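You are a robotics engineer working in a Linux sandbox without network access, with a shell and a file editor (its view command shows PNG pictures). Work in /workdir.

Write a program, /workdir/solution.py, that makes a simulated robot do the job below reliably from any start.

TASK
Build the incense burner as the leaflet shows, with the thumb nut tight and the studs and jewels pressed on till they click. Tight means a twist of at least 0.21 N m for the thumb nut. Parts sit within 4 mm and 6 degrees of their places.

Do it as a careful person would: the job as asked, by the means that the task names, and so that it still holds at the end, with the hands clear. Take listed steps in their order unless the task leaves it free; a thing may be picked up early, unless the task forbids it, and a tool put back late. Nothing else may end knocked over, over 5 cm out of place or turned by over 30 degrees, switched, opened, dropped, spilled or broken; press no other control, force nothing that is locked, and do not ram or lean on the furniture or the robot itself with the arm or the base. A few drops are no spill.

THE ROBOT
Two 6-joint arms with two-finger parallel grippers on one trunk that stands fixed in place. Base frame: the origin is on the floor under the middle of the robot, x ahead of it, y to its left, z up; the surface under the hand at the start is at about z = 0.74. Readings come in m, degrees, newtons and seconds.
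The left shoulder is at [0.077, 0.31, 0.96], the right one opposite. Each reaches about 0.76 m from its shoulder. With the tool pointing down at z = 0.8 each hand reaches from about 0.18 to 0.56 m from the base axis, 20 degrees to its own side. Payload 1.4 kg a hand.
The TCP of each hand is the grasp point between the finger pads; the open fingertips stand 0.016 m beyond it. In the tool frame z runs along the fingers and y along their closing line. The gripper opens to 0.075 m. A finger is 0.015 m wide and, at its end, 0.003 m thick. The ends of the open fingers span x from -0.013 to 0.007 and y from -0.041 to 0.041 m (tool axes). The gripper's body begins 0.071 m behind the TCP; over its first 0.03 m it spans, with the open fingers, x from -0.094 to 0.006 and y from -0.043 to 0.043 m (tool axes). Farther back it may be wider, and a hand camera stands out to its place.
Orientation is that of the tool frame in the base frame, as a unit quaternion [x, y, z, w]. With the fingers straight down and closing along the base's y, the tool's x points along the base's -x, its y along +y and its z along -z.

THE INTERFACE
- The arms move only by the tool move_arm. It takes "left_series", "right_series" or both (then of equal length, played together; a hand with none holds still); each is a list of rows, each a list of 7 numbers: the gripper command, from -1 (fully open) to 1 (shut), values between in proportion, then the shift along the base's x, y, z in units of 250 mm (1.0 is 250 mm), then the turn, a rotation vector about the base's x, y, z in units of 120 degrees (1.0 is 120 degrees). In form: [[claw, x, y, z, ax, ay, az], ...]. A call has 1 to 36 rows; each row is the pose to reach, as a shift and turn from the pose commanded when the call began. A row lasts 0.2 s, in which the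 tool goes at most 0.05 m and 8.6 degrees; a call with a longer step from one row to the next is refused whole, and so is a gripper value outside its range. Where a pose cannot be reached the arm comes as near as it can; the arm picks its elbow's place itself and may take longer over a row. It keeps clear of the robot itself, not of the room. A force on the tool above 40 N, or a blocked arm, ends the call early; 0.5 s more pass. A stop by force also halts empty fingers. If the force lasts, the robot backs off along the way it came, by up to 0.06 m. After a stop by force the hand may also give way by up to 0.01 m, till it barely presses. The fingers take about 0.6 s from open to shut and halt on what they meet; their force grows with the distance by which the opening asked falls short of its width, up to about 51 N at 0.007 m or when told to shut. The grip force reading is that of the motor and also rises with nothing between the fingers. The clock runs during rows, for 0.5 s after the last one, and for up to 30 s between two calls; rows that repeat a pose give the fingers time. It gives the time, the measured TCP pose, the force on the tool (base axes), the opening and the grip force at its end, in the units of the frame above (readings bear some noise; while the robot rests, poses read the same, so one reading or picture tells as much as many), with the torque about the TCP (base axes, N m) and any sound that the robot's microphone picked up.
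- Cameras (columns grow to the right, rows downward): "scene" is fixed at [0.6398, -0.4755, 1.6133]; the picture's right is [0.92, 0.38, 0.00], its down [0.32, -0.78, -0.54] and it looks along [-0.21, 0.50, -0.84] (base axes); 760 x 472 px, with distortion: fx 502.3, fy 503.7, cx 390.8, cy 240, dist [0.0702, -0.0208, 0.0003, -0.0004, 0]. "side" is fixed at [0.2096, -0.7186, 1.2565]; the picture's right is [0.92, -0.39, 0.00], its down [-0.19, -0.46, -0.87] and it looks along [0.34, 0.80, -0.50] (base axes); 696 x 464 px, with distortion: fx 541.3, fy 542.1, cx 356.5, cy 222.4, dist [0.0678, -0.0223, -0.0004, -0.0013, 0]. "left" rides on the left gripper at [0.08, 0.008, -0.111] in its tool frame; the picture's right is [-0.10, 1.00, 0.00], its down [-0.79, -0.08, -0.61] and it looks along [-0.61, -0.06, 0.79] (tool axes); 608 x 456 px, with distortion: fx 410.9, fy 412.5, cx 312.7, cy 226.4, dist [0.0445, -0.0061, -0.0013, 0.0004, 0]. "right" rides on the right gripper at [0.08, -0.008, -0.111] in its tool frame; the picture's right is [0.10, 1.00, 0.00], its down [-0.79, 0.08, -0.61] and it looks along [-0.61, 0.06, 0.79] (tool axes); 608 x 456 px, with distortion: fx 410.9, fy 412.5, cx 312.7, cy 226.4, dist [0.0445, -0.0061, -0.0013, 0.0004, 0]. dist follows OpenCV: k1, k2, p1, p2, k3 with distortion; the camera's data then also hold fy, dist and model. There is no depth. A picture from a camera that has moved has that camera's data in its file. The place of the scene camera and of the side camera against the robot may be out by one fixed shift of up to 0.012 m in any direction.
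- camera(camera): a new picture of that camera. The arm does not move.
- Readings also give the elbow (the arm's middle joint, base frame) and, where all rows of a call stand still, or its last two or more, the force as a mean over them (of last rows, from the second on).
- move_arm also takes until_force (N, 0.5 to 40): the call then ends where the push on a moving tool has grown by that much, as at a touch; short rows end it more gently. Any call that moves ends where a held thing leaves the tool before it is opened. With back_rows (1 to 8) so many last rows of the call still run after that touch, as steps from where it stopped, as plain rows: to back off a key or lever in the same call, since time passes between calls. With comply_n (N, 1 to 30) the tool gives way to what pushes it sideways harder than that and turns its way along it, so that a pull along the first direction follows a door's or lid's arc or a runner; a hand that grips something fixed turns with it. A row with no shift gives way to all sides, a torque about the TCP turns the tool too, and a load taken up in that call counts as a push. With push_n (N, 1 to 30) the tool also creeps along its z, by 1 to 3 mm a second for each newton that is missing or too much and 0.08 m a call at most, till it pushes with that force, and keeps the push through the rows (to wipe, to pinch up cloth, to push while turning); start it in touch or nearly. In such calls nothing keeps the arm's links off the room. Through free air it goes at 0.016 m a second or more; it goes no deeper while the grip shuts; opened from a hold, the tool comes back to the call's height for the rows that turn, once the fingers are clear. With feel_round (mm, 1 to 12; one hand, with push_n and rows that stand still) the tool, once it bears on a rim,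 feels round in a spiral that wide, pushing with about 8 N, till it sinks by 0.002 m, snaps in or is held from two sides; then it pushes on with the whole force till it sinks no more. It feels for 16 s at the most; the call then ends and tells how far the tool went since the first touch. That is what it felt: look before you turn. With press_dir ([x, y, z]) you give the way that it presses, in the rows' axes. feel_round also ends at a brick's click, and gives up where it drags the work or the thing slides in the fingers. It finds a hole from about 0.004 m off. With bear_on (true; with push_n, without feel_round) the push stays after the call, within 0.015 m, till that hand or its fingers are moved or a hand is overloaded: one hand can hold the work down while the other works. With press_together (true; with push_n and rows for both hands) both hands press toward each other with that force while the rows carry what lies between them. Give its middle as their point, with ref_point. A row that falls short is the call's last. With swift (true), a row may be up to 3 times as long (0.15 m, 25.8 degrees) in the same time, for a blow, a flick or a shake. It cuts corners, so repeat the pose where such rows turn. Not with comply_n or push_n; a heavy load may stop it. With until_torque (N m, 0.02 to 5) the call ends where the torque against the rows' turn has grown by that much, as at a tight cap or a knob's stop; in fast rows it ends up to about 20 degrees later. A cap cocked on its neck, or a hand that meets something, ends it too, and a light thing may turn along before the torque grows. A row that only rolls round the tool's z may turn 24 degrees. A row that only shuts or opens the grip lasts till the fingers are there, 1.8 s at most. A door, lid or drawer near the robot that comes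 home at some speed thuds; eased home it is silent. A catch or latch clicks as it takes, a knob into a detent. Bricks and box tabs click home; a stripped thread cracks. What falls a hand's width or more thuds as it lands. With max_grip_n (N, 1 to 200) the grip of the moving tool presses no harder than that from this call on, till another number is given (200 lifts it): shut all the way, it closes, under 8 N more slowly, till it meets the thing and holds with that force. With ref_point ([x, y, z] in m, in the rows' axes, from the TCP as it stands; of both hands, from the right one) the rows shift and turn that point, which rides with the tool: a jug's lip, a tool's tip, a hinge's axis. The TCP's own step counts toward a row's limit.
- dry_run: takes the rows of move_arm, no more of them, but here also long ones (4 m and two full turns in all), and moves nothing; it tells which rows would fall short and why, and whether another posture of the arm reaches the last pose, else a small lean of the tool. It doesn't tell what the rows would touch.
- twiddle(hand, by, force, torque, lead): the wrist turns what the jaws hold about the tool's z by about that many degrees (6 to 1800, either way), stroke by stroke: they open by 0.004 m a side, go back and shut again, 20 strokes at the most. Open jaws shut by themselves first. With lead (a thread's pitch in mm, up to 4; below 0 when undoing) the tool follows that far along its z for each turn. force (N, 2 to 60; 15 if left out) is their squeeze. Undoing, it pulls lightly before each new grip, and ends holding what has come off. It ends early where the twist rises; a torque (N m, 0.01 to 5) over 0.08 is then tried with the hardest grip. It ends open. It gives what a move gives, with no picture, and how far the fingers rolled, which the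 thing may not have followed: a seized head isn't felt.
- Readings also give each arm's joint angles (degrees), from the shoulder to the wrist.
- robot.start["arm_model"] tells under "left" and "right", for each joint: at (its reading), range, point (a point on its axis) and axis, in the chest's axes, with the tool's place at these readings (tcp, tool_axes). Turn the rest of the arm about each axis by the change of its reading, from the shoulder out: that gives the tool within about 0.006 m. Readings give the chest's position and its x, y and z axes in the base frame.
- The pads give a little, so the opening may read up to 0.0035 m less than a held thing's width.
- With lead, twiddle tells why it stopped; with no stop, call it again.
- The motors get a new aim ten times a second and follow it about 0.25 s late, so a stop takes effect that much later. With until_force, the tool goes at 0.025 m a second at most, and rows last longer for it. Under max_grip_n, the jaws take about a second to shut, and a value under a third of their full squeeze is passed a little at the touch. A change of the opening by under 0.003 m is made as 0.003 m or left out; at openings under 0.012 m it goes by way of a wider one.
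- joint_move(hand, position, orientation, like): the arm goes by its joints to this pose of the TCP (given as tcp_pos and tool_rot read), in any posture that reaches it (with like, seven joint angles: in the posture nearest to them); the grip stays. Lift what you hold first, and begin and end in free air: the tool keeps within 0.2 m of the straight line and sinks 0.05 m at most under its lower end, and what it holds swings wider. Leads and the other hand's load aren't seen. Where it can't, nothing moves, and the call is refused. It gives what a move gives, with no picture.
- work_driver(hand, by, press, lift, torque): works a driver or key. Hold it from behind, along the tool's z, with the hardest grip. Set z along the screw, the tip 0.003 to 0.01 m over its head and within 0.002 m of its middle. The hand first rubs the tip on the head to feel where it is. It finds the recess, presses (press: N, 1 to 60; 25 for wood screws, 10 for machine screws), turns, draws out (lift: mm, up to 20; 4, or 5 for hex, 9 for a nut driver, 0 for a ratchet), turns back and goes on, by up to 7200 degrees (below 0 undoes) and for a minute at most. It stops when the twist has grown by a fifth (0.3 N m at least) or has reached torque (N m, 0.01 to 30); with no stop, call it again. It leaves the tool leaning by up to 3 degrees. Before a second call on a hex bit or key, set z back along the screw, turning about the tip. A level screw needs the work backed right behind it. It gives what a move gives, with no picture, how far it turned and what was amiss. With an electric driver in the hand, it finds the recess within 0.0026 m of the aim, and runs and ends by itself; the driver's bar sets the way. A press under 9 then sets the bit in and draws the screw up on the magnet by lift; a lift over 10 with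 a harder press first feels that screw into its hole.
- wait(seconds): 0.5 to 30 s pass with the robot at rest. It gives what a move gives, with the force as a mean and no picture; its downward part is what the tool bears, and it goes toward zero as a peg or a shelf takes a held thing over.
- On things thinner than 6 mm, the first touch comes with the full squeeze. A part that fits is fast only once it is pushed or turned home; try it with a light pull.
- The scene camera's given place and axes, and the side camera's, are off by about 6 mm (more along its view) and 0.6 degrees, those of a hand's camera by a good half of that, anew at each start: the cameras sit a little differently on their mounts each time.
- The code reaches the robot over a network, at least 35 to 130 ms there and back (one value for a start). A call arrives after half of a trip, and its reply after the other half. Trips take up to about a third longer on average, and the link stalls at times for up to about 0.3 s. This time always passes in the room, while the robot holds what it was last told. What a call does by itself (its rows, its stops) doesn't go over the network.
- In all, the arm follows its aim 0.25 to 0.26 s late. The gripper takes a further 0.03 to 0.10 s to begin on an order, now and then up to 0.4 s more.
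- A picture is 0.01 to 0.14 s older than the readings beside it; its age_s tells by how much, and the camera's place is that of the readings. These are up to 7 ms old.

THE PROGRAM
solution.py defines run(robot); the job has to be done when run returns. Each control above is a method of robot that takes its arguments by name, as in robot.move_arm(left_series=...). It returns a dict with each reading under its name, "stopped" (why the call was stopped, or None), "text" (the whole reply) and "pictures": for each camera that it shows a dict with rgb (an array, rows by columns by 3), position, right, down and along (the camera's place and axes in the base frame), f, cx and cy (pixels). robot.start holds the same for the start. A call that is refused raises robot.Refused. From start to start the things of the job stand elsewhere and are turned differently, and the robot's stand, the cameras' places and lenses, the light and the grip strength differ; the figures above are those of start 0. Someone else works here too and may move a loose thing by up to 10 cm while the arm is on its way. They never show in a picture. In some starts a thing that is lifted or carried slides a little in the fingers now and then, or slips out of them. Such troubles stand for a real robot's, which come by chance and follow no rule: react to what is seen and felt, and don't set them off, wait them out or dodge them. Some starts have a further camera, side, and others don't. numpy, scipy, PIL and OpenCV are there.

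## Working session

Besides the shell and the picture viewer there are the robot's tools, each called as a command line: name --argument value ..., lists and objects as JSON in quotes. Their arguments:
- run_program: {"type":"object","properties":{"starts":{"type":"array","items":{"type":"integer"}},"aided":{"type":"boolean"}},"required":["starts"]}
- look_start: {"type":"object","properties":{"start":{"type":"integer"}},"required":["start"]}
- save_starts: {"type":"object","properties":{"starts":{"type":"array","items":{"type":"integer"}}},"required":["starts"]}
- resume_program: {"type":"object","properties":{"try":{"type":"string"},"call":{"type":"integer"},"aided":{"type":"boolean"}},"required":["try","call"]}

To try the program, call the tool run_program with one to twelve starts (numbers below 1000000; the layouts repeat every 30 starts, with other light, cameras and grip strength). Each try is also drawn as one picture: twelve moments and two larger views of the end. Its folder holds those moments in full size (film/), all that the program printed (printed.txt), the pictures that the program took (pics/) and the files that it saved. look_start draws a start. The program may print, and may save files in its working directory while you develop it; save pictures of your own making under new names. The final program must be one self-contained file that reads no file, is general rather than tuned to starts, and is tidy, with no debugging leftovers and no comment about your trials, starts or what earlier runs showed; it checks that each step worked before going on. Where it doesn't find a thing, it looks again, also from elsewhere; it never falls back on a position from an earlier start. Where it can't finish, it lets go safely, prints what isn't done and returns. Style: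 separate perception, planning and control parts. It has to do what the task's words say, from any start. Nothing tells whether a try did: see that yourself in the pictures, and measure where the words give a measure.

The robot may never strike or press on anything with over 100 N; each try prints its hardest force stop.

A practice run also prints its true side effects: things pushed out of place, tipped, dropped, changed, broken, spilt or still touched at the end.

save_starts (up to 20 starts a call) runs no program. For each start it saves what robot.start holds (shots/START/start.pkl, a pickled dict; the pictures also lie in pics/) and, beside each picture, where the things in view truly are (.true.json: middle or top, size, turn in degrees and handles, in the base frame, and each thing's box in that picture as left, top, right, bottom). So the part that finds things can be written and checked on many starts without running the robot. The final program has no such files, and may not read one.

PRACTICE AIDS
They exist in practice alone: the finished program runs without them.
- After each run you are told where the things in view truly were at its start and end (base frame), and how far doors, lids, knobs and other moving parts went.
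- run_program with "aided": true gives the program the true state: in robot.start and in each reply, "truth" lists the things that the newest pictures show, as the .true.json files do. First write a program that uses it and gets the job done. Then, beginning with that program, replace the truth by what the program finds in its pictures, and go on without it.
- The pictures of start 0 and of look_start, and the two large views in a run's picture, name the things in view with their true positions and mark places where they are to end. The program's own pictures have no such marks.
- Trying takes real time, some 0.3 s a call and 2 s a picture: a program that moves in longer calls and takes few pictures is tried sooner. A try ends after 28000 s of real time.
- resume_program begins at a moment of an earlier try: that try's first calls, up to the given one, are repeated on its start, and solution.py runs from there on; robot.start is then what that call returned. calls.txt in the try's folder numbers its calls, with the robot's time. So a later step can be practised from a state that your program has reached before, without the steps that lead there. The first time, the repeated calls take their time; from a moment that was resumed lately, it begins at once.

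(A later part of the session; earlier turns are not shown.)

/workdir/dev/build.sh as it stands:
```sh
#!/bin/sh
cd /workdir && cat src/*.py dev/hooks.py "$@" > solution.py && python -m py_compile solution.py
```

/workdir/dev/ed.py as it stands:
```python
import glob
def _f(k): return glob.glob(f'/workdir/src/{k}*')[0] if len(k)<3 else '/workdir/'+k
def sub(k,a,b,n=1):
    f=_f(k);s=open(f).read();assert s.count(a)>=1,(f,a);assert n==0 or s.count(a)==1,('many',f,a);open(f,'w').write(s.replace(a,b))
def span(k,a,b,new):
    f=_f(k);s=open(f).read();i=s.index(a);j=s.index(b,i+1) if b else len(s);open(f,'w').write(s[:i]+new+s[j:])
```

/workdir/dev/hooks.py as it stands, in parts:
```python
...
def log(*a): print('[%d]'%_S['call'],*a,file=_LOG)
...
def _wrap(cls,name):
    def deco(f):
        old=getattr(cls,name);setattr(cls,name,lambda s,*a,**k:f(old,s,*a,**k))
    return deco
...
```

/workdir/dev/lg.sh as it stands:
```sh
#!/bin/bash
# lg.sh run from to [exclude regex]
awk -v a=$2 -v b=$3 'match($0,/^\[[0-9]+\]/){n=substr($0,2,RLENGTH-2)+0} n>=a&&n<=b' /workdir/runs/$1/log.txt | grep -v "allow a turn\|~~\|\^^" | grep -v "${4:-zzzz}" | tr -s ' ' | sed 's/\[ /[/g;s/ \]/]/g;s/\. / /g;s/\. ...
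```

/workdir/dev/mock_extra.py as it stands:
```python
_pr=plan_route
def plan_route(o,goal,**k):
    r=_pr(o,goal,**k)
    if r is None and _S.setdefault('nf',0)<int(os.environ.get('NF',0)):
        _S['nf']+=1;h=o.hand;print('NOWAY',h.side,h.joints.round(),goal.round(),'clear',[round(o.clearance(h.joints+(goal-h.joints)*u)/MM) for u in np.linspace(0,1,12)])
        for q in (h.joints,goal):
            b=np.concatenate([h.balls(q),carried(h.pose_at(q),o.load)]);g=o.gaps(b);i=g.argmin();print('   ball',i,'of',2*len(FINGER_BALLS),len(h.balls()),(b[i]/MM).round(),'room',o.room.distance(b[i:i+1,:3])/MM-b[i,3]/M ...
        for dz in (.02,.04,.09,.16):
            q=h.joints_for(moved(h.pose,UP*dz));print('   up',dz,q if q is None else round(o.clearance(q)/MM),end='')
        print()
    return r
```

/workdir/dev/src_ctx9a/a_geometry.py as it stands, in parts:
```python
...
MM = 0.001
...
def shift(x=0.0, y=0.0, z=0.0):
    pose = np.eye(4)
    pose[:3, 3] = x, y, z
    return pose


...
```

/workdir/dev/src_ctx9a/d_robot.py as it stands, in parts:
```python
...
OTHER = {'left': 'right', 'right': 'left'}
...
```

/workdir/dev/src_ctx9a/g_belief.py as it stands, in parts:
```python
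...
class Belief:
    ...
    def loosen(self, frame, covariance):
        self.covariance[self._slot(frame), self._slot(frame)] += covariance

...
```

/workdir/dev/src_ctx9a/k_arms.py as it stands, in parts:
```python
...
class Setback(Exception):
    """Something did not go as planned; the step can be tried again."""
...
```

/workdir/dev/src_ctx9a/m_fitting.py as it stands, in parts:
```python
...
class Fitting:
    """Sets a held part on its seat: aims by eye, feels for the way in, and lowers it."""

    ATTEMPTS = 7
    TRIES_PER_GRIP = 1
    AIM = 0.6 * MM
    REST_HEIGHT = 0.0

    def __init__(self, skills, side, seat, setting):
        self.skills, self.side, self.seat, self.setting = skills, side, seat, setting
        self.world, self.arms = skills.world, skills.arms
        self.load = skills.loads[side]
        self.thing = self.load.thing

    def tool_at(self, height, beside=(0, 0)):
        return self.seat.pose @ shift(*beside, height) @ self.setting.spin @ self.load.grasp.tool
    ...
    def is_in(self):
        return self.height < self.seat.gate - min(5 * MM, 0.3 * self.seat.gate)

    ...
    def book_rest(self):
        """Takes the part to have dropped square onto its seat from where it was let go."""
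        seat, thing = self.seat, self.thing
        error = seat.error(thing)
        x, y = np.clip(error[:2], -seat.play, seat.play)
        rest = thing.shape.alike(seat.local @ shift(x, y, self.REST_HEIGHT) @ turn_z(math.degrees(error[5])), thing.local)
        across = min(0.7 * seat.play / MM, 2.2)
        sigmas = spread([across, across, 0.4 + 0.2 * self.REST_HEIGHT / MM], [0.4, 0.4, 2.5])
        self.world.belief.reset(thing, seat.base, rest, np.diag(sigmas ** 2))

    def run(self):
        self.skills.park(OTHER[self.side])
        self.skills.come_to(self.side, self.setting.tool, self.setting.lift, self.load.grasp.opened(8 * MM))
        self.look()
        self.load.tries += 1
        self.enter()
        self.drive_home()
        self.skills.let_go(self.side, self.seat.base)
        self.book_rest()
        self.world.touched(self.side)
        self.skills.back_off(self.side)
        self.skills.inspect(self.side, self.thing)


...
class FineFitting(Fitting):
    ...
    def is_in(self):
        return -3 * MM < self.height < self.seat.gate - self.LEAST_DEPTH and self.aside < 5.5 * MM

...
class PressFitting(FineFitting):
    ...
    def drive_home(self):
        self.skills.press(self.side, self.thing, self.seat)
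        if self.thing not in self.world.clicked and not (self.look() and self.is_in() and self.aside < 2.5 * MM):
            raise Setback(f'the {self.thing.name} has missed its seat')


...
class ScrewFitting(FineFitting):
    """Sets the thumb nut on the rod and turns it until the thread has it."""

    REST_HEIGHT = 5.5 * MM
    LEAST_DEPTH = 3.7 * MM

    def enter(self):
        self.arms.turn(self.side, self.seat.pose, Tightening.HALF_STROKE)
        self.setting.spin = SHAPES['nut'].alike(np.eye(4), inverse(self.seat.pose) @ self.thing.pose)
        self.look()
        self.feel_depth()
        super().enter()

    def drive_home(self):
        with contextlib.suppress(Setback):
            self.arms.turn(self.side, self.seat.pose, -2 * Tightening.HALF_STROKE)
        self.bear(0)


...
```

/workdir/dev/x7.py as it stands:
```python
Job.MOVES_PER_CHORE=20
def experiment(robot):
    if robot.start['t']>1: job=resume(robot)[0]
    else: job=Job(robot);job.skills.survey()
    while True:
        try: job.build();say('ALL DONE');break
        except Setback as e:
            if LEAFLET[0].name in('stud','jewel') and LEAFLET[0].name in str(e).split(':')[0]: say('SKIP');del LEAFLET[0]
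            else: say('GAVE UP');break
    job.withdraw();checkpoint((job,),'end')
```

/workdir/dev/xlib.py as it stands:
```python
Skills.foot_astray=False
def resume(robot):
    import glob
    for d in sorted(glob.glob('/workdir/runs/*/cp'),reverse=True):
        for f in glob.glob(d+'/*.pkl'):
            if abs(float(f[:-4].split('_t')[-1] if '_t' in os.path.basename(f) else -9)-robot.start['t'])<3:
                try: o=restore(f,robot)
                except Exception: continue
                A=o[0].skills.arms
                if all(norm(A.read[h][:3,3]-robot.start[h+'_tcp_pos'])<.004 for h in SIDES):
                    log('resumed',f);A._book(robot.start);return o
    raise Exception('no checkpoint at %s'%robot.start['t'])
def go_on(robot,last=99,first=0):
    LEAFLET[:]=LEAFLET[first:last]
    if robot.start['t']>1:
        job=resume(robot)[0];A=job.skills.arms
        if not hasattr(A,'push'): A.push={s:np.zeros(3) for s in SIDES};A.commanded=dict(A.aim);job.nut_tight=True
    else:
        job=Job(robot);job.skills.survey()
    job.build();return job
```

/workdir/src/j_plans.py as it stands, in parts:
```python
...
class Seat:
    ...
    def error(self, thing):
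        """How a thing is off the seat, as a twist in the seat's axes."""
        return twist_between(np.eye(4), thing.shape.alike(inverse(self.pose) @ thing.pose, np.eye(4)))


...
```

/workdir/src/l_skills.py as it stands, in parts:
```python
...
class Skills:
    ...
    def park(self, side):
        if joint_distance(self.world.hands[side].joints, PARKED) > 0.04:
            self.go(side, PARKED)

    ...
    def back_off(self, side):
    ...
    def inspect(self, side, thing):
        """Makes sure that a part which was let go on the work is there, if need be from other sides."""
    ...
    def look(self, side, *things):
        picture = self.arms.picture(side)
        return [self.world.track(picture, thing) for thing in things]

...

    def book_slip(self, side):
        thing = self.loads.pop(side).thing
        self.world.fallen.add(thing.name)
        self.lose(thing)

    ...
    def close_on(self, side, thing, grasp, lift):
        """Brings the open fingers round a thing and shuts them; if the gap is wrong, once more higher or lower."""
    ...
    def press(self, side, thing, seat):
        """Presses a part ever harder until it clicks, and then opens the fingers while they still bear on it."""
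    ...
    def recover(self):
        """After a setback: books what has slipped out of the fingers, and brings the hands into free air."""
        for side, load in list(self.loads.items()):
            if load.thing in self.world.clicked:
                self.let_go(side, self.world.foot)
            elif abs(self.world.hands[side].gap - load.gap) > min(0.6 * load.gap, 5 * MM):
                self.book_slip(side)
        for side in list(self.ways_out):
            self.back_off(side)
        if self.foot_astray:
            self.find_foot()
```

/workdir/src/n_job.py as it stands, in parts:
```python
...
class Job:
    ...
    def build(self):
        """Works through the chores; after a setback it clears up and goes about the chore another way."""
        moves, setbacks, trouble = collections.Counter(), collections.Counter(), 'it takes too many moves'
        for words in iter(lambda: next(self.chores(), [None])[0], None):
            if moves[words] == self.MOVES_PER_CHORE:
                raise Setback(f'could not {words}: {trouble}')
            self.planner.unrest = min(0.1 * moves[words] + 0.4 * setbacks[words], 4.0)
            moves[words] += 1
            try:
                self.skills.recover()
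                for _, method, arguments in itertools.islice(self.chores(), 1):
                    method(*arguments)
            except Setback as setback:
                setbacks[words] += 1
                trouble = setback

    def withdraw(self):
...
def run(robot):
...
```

View /workdir/dev/v.png

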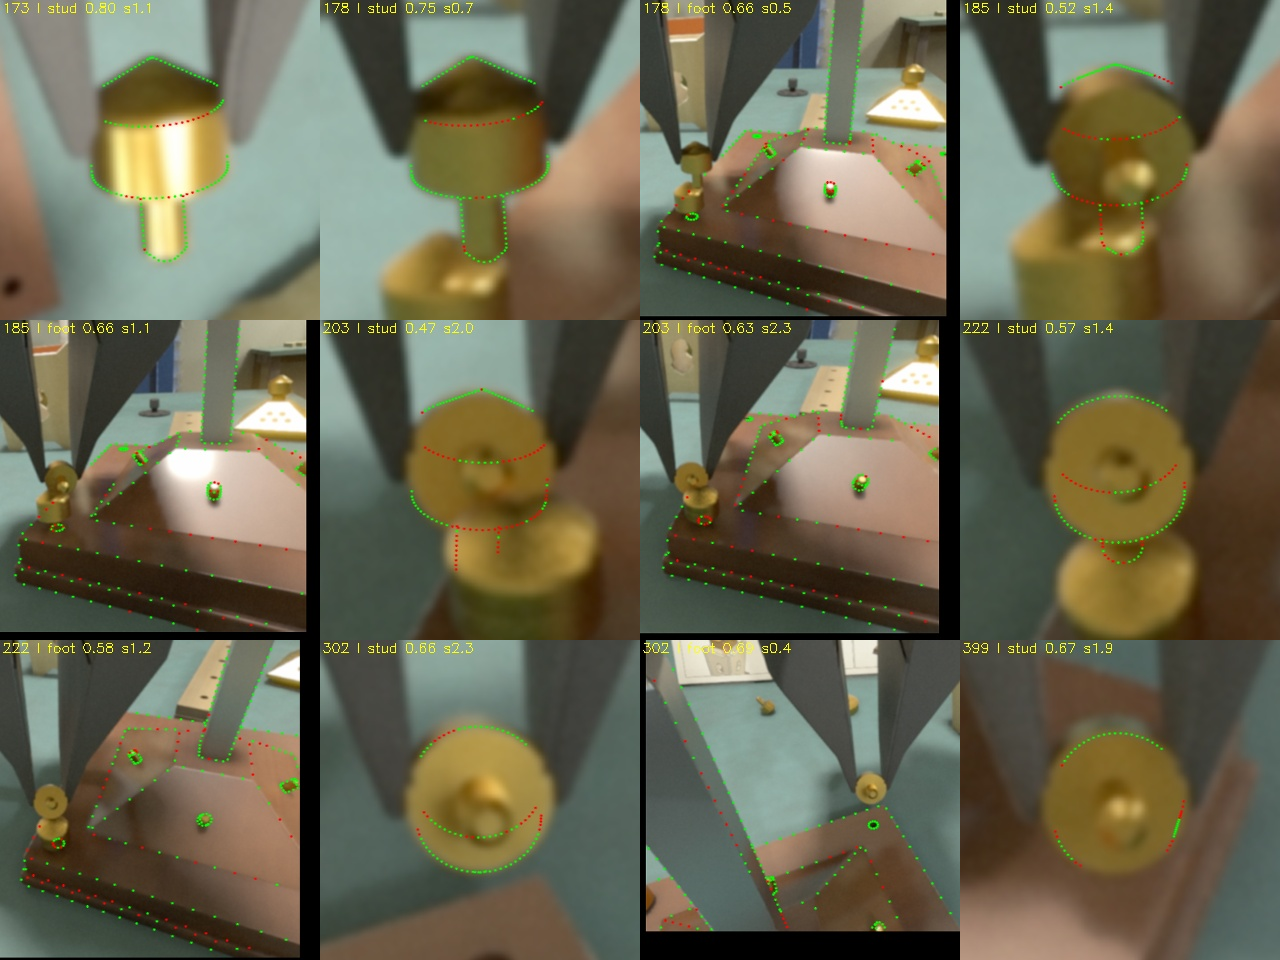

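```bash
cd /workdir && N=30 W=260 dev/lg.sh 034_start185 139 146 "None"; python dev/v.py 4 034s185:139_stud,142_stud,142_foot; grep -h "left the tool" runs/03[0-4]*/log.txt | grep -v TEXT | wc -l; grep "left the tool\|missed its seat" runs/0[23]*/log.txt | grep -v TEXT | cut -c1-110
```

```text
[139] fit left foot n212 sup 0.63 surprise 1.1 [-1.1 -0.2 -1.9 0.3 0.3 -0]
[139] fit left foot n212 sup 0.63 surprise 0.9 [-1.1 -0.2 -1.9 0.3 0.3 -0]
[139] fit left stud n104 sup 0.70 surprise 1.1 [0.1 0.1 -0.3 -0.1 -0 0]
[139] fit left stud n104 sup 0.71 surprise 0.5 [0.3 -0.3 -0.4 -0.7 -0 0]
[139] look stud AT [-0 1.2 -2.5 -0.2 0 -0] F [-0.4, 1.1, 6.9]
[140] TEXT move_arm stopped in row 4 (left hand): the held thing left the tool; the commanded pose is now the measured one ['stopped in row 4 (left hand): the held thing left the tool; the commanded pose is now the measured one']
[140] ## SETBACK the left arm was stopped (stopped in row 4 (left hand): the held thing left the tool; the commanded pose is now the measured one)
[141] lean [0 -0 -4] F [0.0, 0.7, 1.0]
[142] fit left foot n224 sup 0.65 surprise 3.9 [2.2 -4.3 2.1 -0.4 -0.5 -2.5]
[142] fit left foot n223 sup 0.65 surprise 1.6 [2.1 -4.6 1.8 -0.3 -0.4 -2.6]
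[142] fit left stud n92 sup 0.13 surprise 2.1 [0.8 0.5 3.9 3 1.2 -0.3]
[142] look stud AT [-42.4 24 -32.5 3.8 8.1 0] F [0.0, 0.7, 1.0]
[142] ## SETBACK the stud has missed its seat
[143] lean [0 0 0] F [1.3, -0.3, -1.2]
[145] gap l 21.8 -> 22.1 0.1
[146] ## move stud right cost 5.5 tilt 10 [444 237 749] to [440 136 760]
7
runs/026_start100/log.txt:[110] ## SETBACK the left arm was stopped (stopped in row 6 (left hand): the held th
runs/028_start130/log.txt:[826] ## SETBACK the left arm was stopped (stopped in row 5 (left hand): the held th
runs/028_start135/log.txt:[427] ## SETBACK the jewel has missed its seat
runs/028_start137/log.txt:[551] ## SETBACK the jewel has missed its seat
runs/029_start150/log.txt:[532] ## SETBACK the left arm was stopped (stopped in row 5 (left hand): the held th
runs/029_start150/log.txt:[1010] ## SETBACK the right arm was stopped (stopped in row 9 (right hand): the held
runs/029_start152/log.txt:[710] ## SETBACK the jewel has missed its seat
runs/030_start170/log.txt:[410] ## SETBACK the jewel has missed its seat
runs/030_start170/log.txt:[775] ## SETBACK the right arm was stopped (stopped in row 6 (right hand): the held 
runs/030_start172/log.txt:[555] ## SETBACK the left arm was stopped (stopped in row 5 (left hand): the held th
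runs/033_start170/log.txt:[458] ## SETBACK the jewel has missed its seat
runs/033_start174/log.txt:[163] ## SETBACK the right arm was stopped (stopped in row 11 (right hand): the held
runs/033_start174/log.txt:[430] ## SETBACK the jewel has missed its seat
runs/033_start174/log.txt:[662] ## SETBACK the left arm was stopped (stopped in row 5 (left hand): the held th
runs/033_start176/log.txt:[564] ## SETBACK the left arm was stopped (stopped in row 11 (left hand): the held t
runs/034_start180/log.txt:[657] ## SETBACK the left arm was stopped (stopped in row 5 (left hand): the held th
runs/034_start185/log.txt:[140] ## SETBACK the left arm was stopped (stopped in row 4 (left hand): the held th
runs/034_start185/log.txt:[142] ## SETBACK the stud has missed its seat
```

View /workdir/dev/v.png

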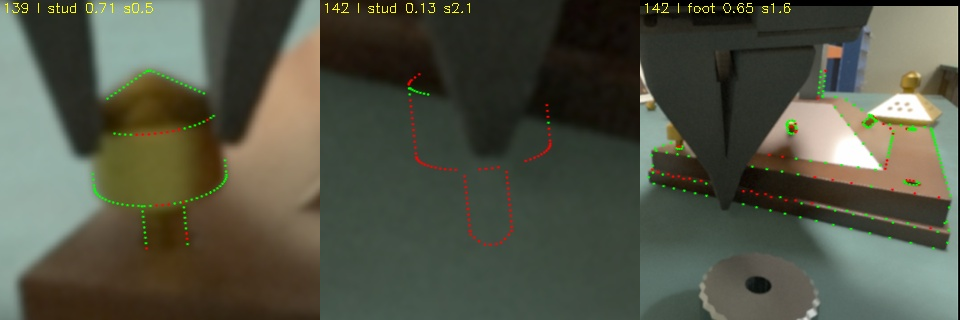

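```bash
cd /workdir && PYTHONPATH=dev python - <<'E'
from ed import *
sub('m','''    AIM = 0.6 * MM
    REST_HEIGHT = 0.0
''','''    AIM = 0.6 * MM
    rest_height = 0.0
''')
sub('m','shift(x, y, self.REST_HEIGHT)','shift(x, y, self.rest_height)')
sub('m','0.4 + 0.2 * self.REST_HEIGHT / MM','0.4 + 0.25 * self.rest_height / MM')
sub('m','''    REST_HEIGHT = 5.5 * MM
    LEAST_DEPTH = 3.7 * MM
''','''    LEAST_DEPTH = 3.7 * MM
    rest_height = 5.5 * MM
''')
sub('m','''        self.skills.press(self.side, self.thing, self.seat)
        if self.thing not in self.world.clicked and not (self.look() and self.is_in() and self.aside < 2.5 * MM):
            raise Setback(f'the {self.thing.name} has missed its seat')
''','''        """A part that has not clicked, or has slipped out of the fingers, may still stand part way on."""
        entered = self.height
        self.skills.press(self.side, self.thing, self.seat)
        if self.thing in self.world.clicked:
            return
        if self.skills.has_slipped(self.side):
            self.rest_height = max(0.0, entered)
        elif self.look() and self.is_in() and self.aside < 2.5 * MM:
            self.rest_height = max(0.0, self.height)
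        else:
            raise Setback(f'the {self.thing.name} has missed its seat')
''')
sub('l','''    def book_slip(self, side):
''','''    def has_slipped(self, side):
        gap = self.loads[side].gap
        return abs(self.world.hands[side].gap - gap) > min(0.6 * gap, 5 * MM)

    def book_slip(self, side):
''')
sub('l','''            elif abs(self.world.hands[side].gap - load.gap) > min(0.6 * load.gap, 5 * MM):
''','''            elif self.has_slipped(side):
''')
sub('m','''    def run(self):
        self.skills.close_on(*self.hold)
        self.skills.press(self.side, self.thing, self.seat)
        self.skills.back_off(self.side)
''','''    def run(self):
        try:
            self.skills.close_on(*self.hold)
            self.skills.press(self.side, self.thing, self.seat)
        finally:
            self.book_outcome()
''')
E
git -C /workdir status 2>/dev/null | head -2; grep -n "refit Pressing" runs/0*/log.txt | cut -c1-120; N=40 W=150 dev/lg.sh 034_start184 585 615 "None"
```

```text
runs/029_start150/log.txt:787:[507] ## refit Pressing jewel [ 0.1  0.2  1.1 -0.1  0.3 -0. ]
runs/029_start156/log.txt:926:[470] ## refit Pressing jewel [ 0.1  0.2  1.1 -0.1  0.3 -0. ]
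runs/029_start157/log.txt:288:[164] ## refit Pressing stud [ 0.3 -0.2  1.1  0.1  0.2 -0. ]
runs/029_start157/log.txt:303:[182] ## refit Pressing stud [ 0.3 -0.2  1.1  0.2  0.6 -0. ]
runs/030_start171/log.txt:652:[404] ## refit Pressing jewel [ 0.  -0.4  0.4  0.7 -0.  -0. ]
runs/030_start172/log.txt:543:[375] ## refit Pressing jewel [ 0.2  0.6  0.5 -1.4  0.   0. ]
runs/033_start159/log.txt:601:[407] ## refit Pressing jewel [ 0.5 -0.2  1.   0.1  0.3 -0. ]
runs/033_start178/log.txt:957:[588] ## refit Pressing jewel [ 0.1 -0.5  0.3  1.4 -0.1  0. ]
runs/034_start184/log.txt:983:[598] ## refit Pressing jewel [ 0.5 -0.5  0.7  0.8  0.2  0. ]
[585] lean [-0 -1.9 -6.7] F [1.5, -1.7, 3.1]
[586] fit left foot n200 sup 0.68 surprise 0.6 [-1.2 -0.1 -1.1 0.2 0 -0.1]
[586] fit left foot n201 sup 0.67 surprise 0.5 [-1.2 -0.1 -1.1 0.2 0 -0.1]
[586] fit left jewel n149 sup 0.72 surprise 0.2 [-0 -0 0 -0 0.1 -0.1]
[586] look jewel AT [0.9 -0.7 -4.4 -0 -0.3 -0] F [1.5, -1.7, 3.1]
[587] lean [-0 -3.9 -13.5] F [-0.2, 2.8, 11.8]
[588] lean [-0.1 -5.1 -17.8] F [-1.6, 4.5, 17.5]
[589] lean [-0.1 -6.3 -22.1] F [-2.1, 6.1, 21.0]
[590] lean [-0.1 -7.6 -26.4] F [-0.6, 7.4, 27.4]
[591] ## SETBACK the left arm falls short of its aim
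[592] lean [-0 -1.1 -3.8] F [-1.0, 4.8, 5.5]
[593] fit left foot n195 sup 0.70 surprise 0.6 [-0.3 -1.3 0.6 -0.1 0 -0.2]
[593] fit left jewel n148 sup 0.71 surprise 0.1 [0 0 -0 0 -0 0]
[593] look jewel AT [0.9 -0.8 -4.5 -0.4 -0.4 -0] F [-1.0, 4.8, 5.5]
[594] lean [0 0 0] F [0.0, 1.0, 0.8]
[596] gap l 23.8 -> 24.3 0.1
[598] fit left foot n222 sup 0.69 surprise 0.8 [1.6 1.1 0.1 0.1 -0 0.3]
[598] fit left foot n222 sup 0.69 surprise 0.5 [1.7 1.1 0 0.1 0 0.2]
[598] fit left jewel n227 sup 0.66 surprise 3.4 [0.5 1 0.6 -0.1 0.4 -0.3]
[598] ## DONE jewel [0.5 -0.5 0.7 0.8 0.2 0] cpu 87
[598] ## refit Pressing jewel [0.5 -0.5 0.7 0.8 0.2 0]
[600] fit left jewel n248 sup 0.60 surprise 0.8 [0.1 -0.5 0.7 -0.2 -0.4 0.3]
[601] nudge l [1.7 8.3 9.6] -> [0 -0.1 0.3 -0.2 -0.3 -0.6] F [0.4, -0.3, 0.3]
[602] fit left jewel n246 sup 0.63 surprise 1.3 [-0.6 -0.7 -0 -0.1 0.1 -0.1]
[603] nudge l [0.6 6.6 8.3] -> [-1.4 -0.2 0.2 0.2 -0 0.1] F [-3.1, 0.3, 2.0]
[604] gap l 0.0 -> 14.8 55.4
[605] lean [-0 -3.9 -13.5] F [-1.3, 4.7, 14.4]
[606] lean [-0.1 -5.1 -17.8] F [-2.0, 7.9, 21.8]
[607] lean [-0 -1.1 -3.8] F [-1.3, 1.1, 4.7]
[608] gap l 29.8 -> 29.6 0.1
[609] lean [0 0 0] F [-0.7, 0.0, -0.7]
[610] ## move band left cost 1.8 tilt -20 [491 434 745] to [387 89 784]
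[612] fit left band n253 sup 0.71 surprise 1.2 [-3.9 3.1 -1.2 0.1 0.5 -0]
[613] nudge l [5.8 -6.9 26.5] -> [0.6 1.4 4.1 0.2 -0.1 0.2] F [-1.0, -0.3, 0.2]
[614] fit left band n256 sup 0.71 surprise 2.6 [-0.8 1.6 -0.8 -0.1 -0 0]
[614] fit left band n256 sup 0.71 surprise 0.9 [-0.8 1.6 -0.8 0.1 -0 -0]
[615] nudge l [1.3 -0.2 14.9] -> [-1.1 1.4 0.3 0.2 0.4 0.2] F [-5.3, -1.7, 2.4]
```

```bash
cd /workdir && PYTHONPATH=dev python - <<'E'
from ed import *
sub('m','''        try:
            self.skills.close_on(*self.hold)
            self.skills.press(self.side, self.thing, self.seat)
        finally:
            self.book_outcome()
''','''        skills, sinking = self.skills, np.append(self.seat.local[:3, 2] * self.seat.error(self.thing)[2], np.zeros(3))
        skills.inspect(self.side, self.thing)
        skills.park(OTHER[self.side])
        skills.close_on(*self.hold)
        skills.press(self.side, self.thing, self.seat)
        self.world.belief.loosen(self.thing, np.outer(sinking, sinking) / 4)
        skills.back_off(self.side)
''')
sub('n','''            except Setback as setback:
                setbacks[words] += 1
                trouble = setback
''','''            except Exception as setback:  # a computation that fails is one more setback
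                setbacks[words] += 1
                trouble = setback
''')
E
cat >> dev/hooks.py <<'E'
def _loud(name):
    @_wrap(Job,name)
    def _(old,s,*a):
        try: return old(s,*a)
        except Setback: raise
        except Exception:
            log("## CRASH",*[l.strip()[:90] for l in traceback.format_exc().splitlines() if not any(x in l for x in ("old","lambda",", in _","~~","^^"))][-9:]);raise
for _n in ('advance','rework','tighten'): _loud(_n)
E
(python dev/mock.py 'runs/034_start189/cp/0260*' & python dev/mock.py 'runs/034_start187/cp/0094*'; wait); grep "##" /tmp/mock/034_start187.txt | head -8
```

```text
034_start187 ok calls 534 cpu 21 moves 20 {}
034_start189 ok calls 615 cpu 32 moves 20 {}
034_start187 ok calls 534 cpu 22 moves 20 {}
034_start187 ok calls 534 cpu 21 moves 20 {}
034_start187 ok calls 534 cpu 21 moves 20 {}
[94] ## lay foot left [370.  -4. 880.] lie 0
[100] ## move stud left cost 4.3 tilt 0 [380. 400. 749.] to [428. -68. 760.]
[106] ## pass cost 4.1 [ 343. -171.  949.]
[118] ## fit stud right cost 0.2 tilt 30 [ 33.  32. 115.   0.   6. -16.]
[138] ## DONE stud [ 0.1 -0.1  0.   0.   0.   0. ] clicked cpu 68
[138] ## move stud right cost 5.4 tilt 10 [ 454. -246.  749.] to [428.  48. 760.]
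[144] ## pass cost 4.9 [340. 170. 987.]
[156] ## fit stud left cost 0.1 tilt 30 [-35.  36. 109.   6.   4.  -7.]
```

```bash
cd /workdir && diff -r dev/src_ctx9a src | grep -c '^[<>]' && grep -n "book_outcome\|REST_HEIGHT" src/*.py dev/mock*.py dev/hooks.py; tail -12 dev/hooks.py; dev/build.sh dev/xlib.py dev/x7.py && echo built; df -h /workdir | tail -1
```

```text
75
    except Exception: log("## CRASH",*[l.strip()[:90] for l in traceback.format_exc().splitlines() if not any(x in l for x in ("old","lambda",", in _","~~","^^"))][-5:]);print("crashed")
    log('cpu %.0f'%time.process_time());pickle.dump(_S['moves'],open('moves.pkl','wb'));pickle.dump(_S.get('shots'),open('shots.pkl','wb'));pickle.dump(_S.get('fits'),open('fits.pkl','wb'))

_trace(Skills,'lay_down',lambda s,side,st:say('lay',s.loads[side].thing.name,side,(st.tool[:3,3]/MM).round(),'lie %.0f'%angle_between((st.tool@s.loads[side].thing.local)[:3,2],UP)))
def _loud(name):
    @_wrap(Job,name)
    def _(old,s,*a):
        try: return old(s,*a)
        except Setback: raise
        except Exception:
            log("## CRASH",*[l.strip()[:90] for l in traceback.format_exc().splitlines() if not any(x in l for x in ("old","lambda",", in _","~~","^^"))][-9:]);raise
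for _n in ('advance','rework','tighten'): _loud(_n)
built
/dev/vda        252G  3.3G   78G   5% /
```

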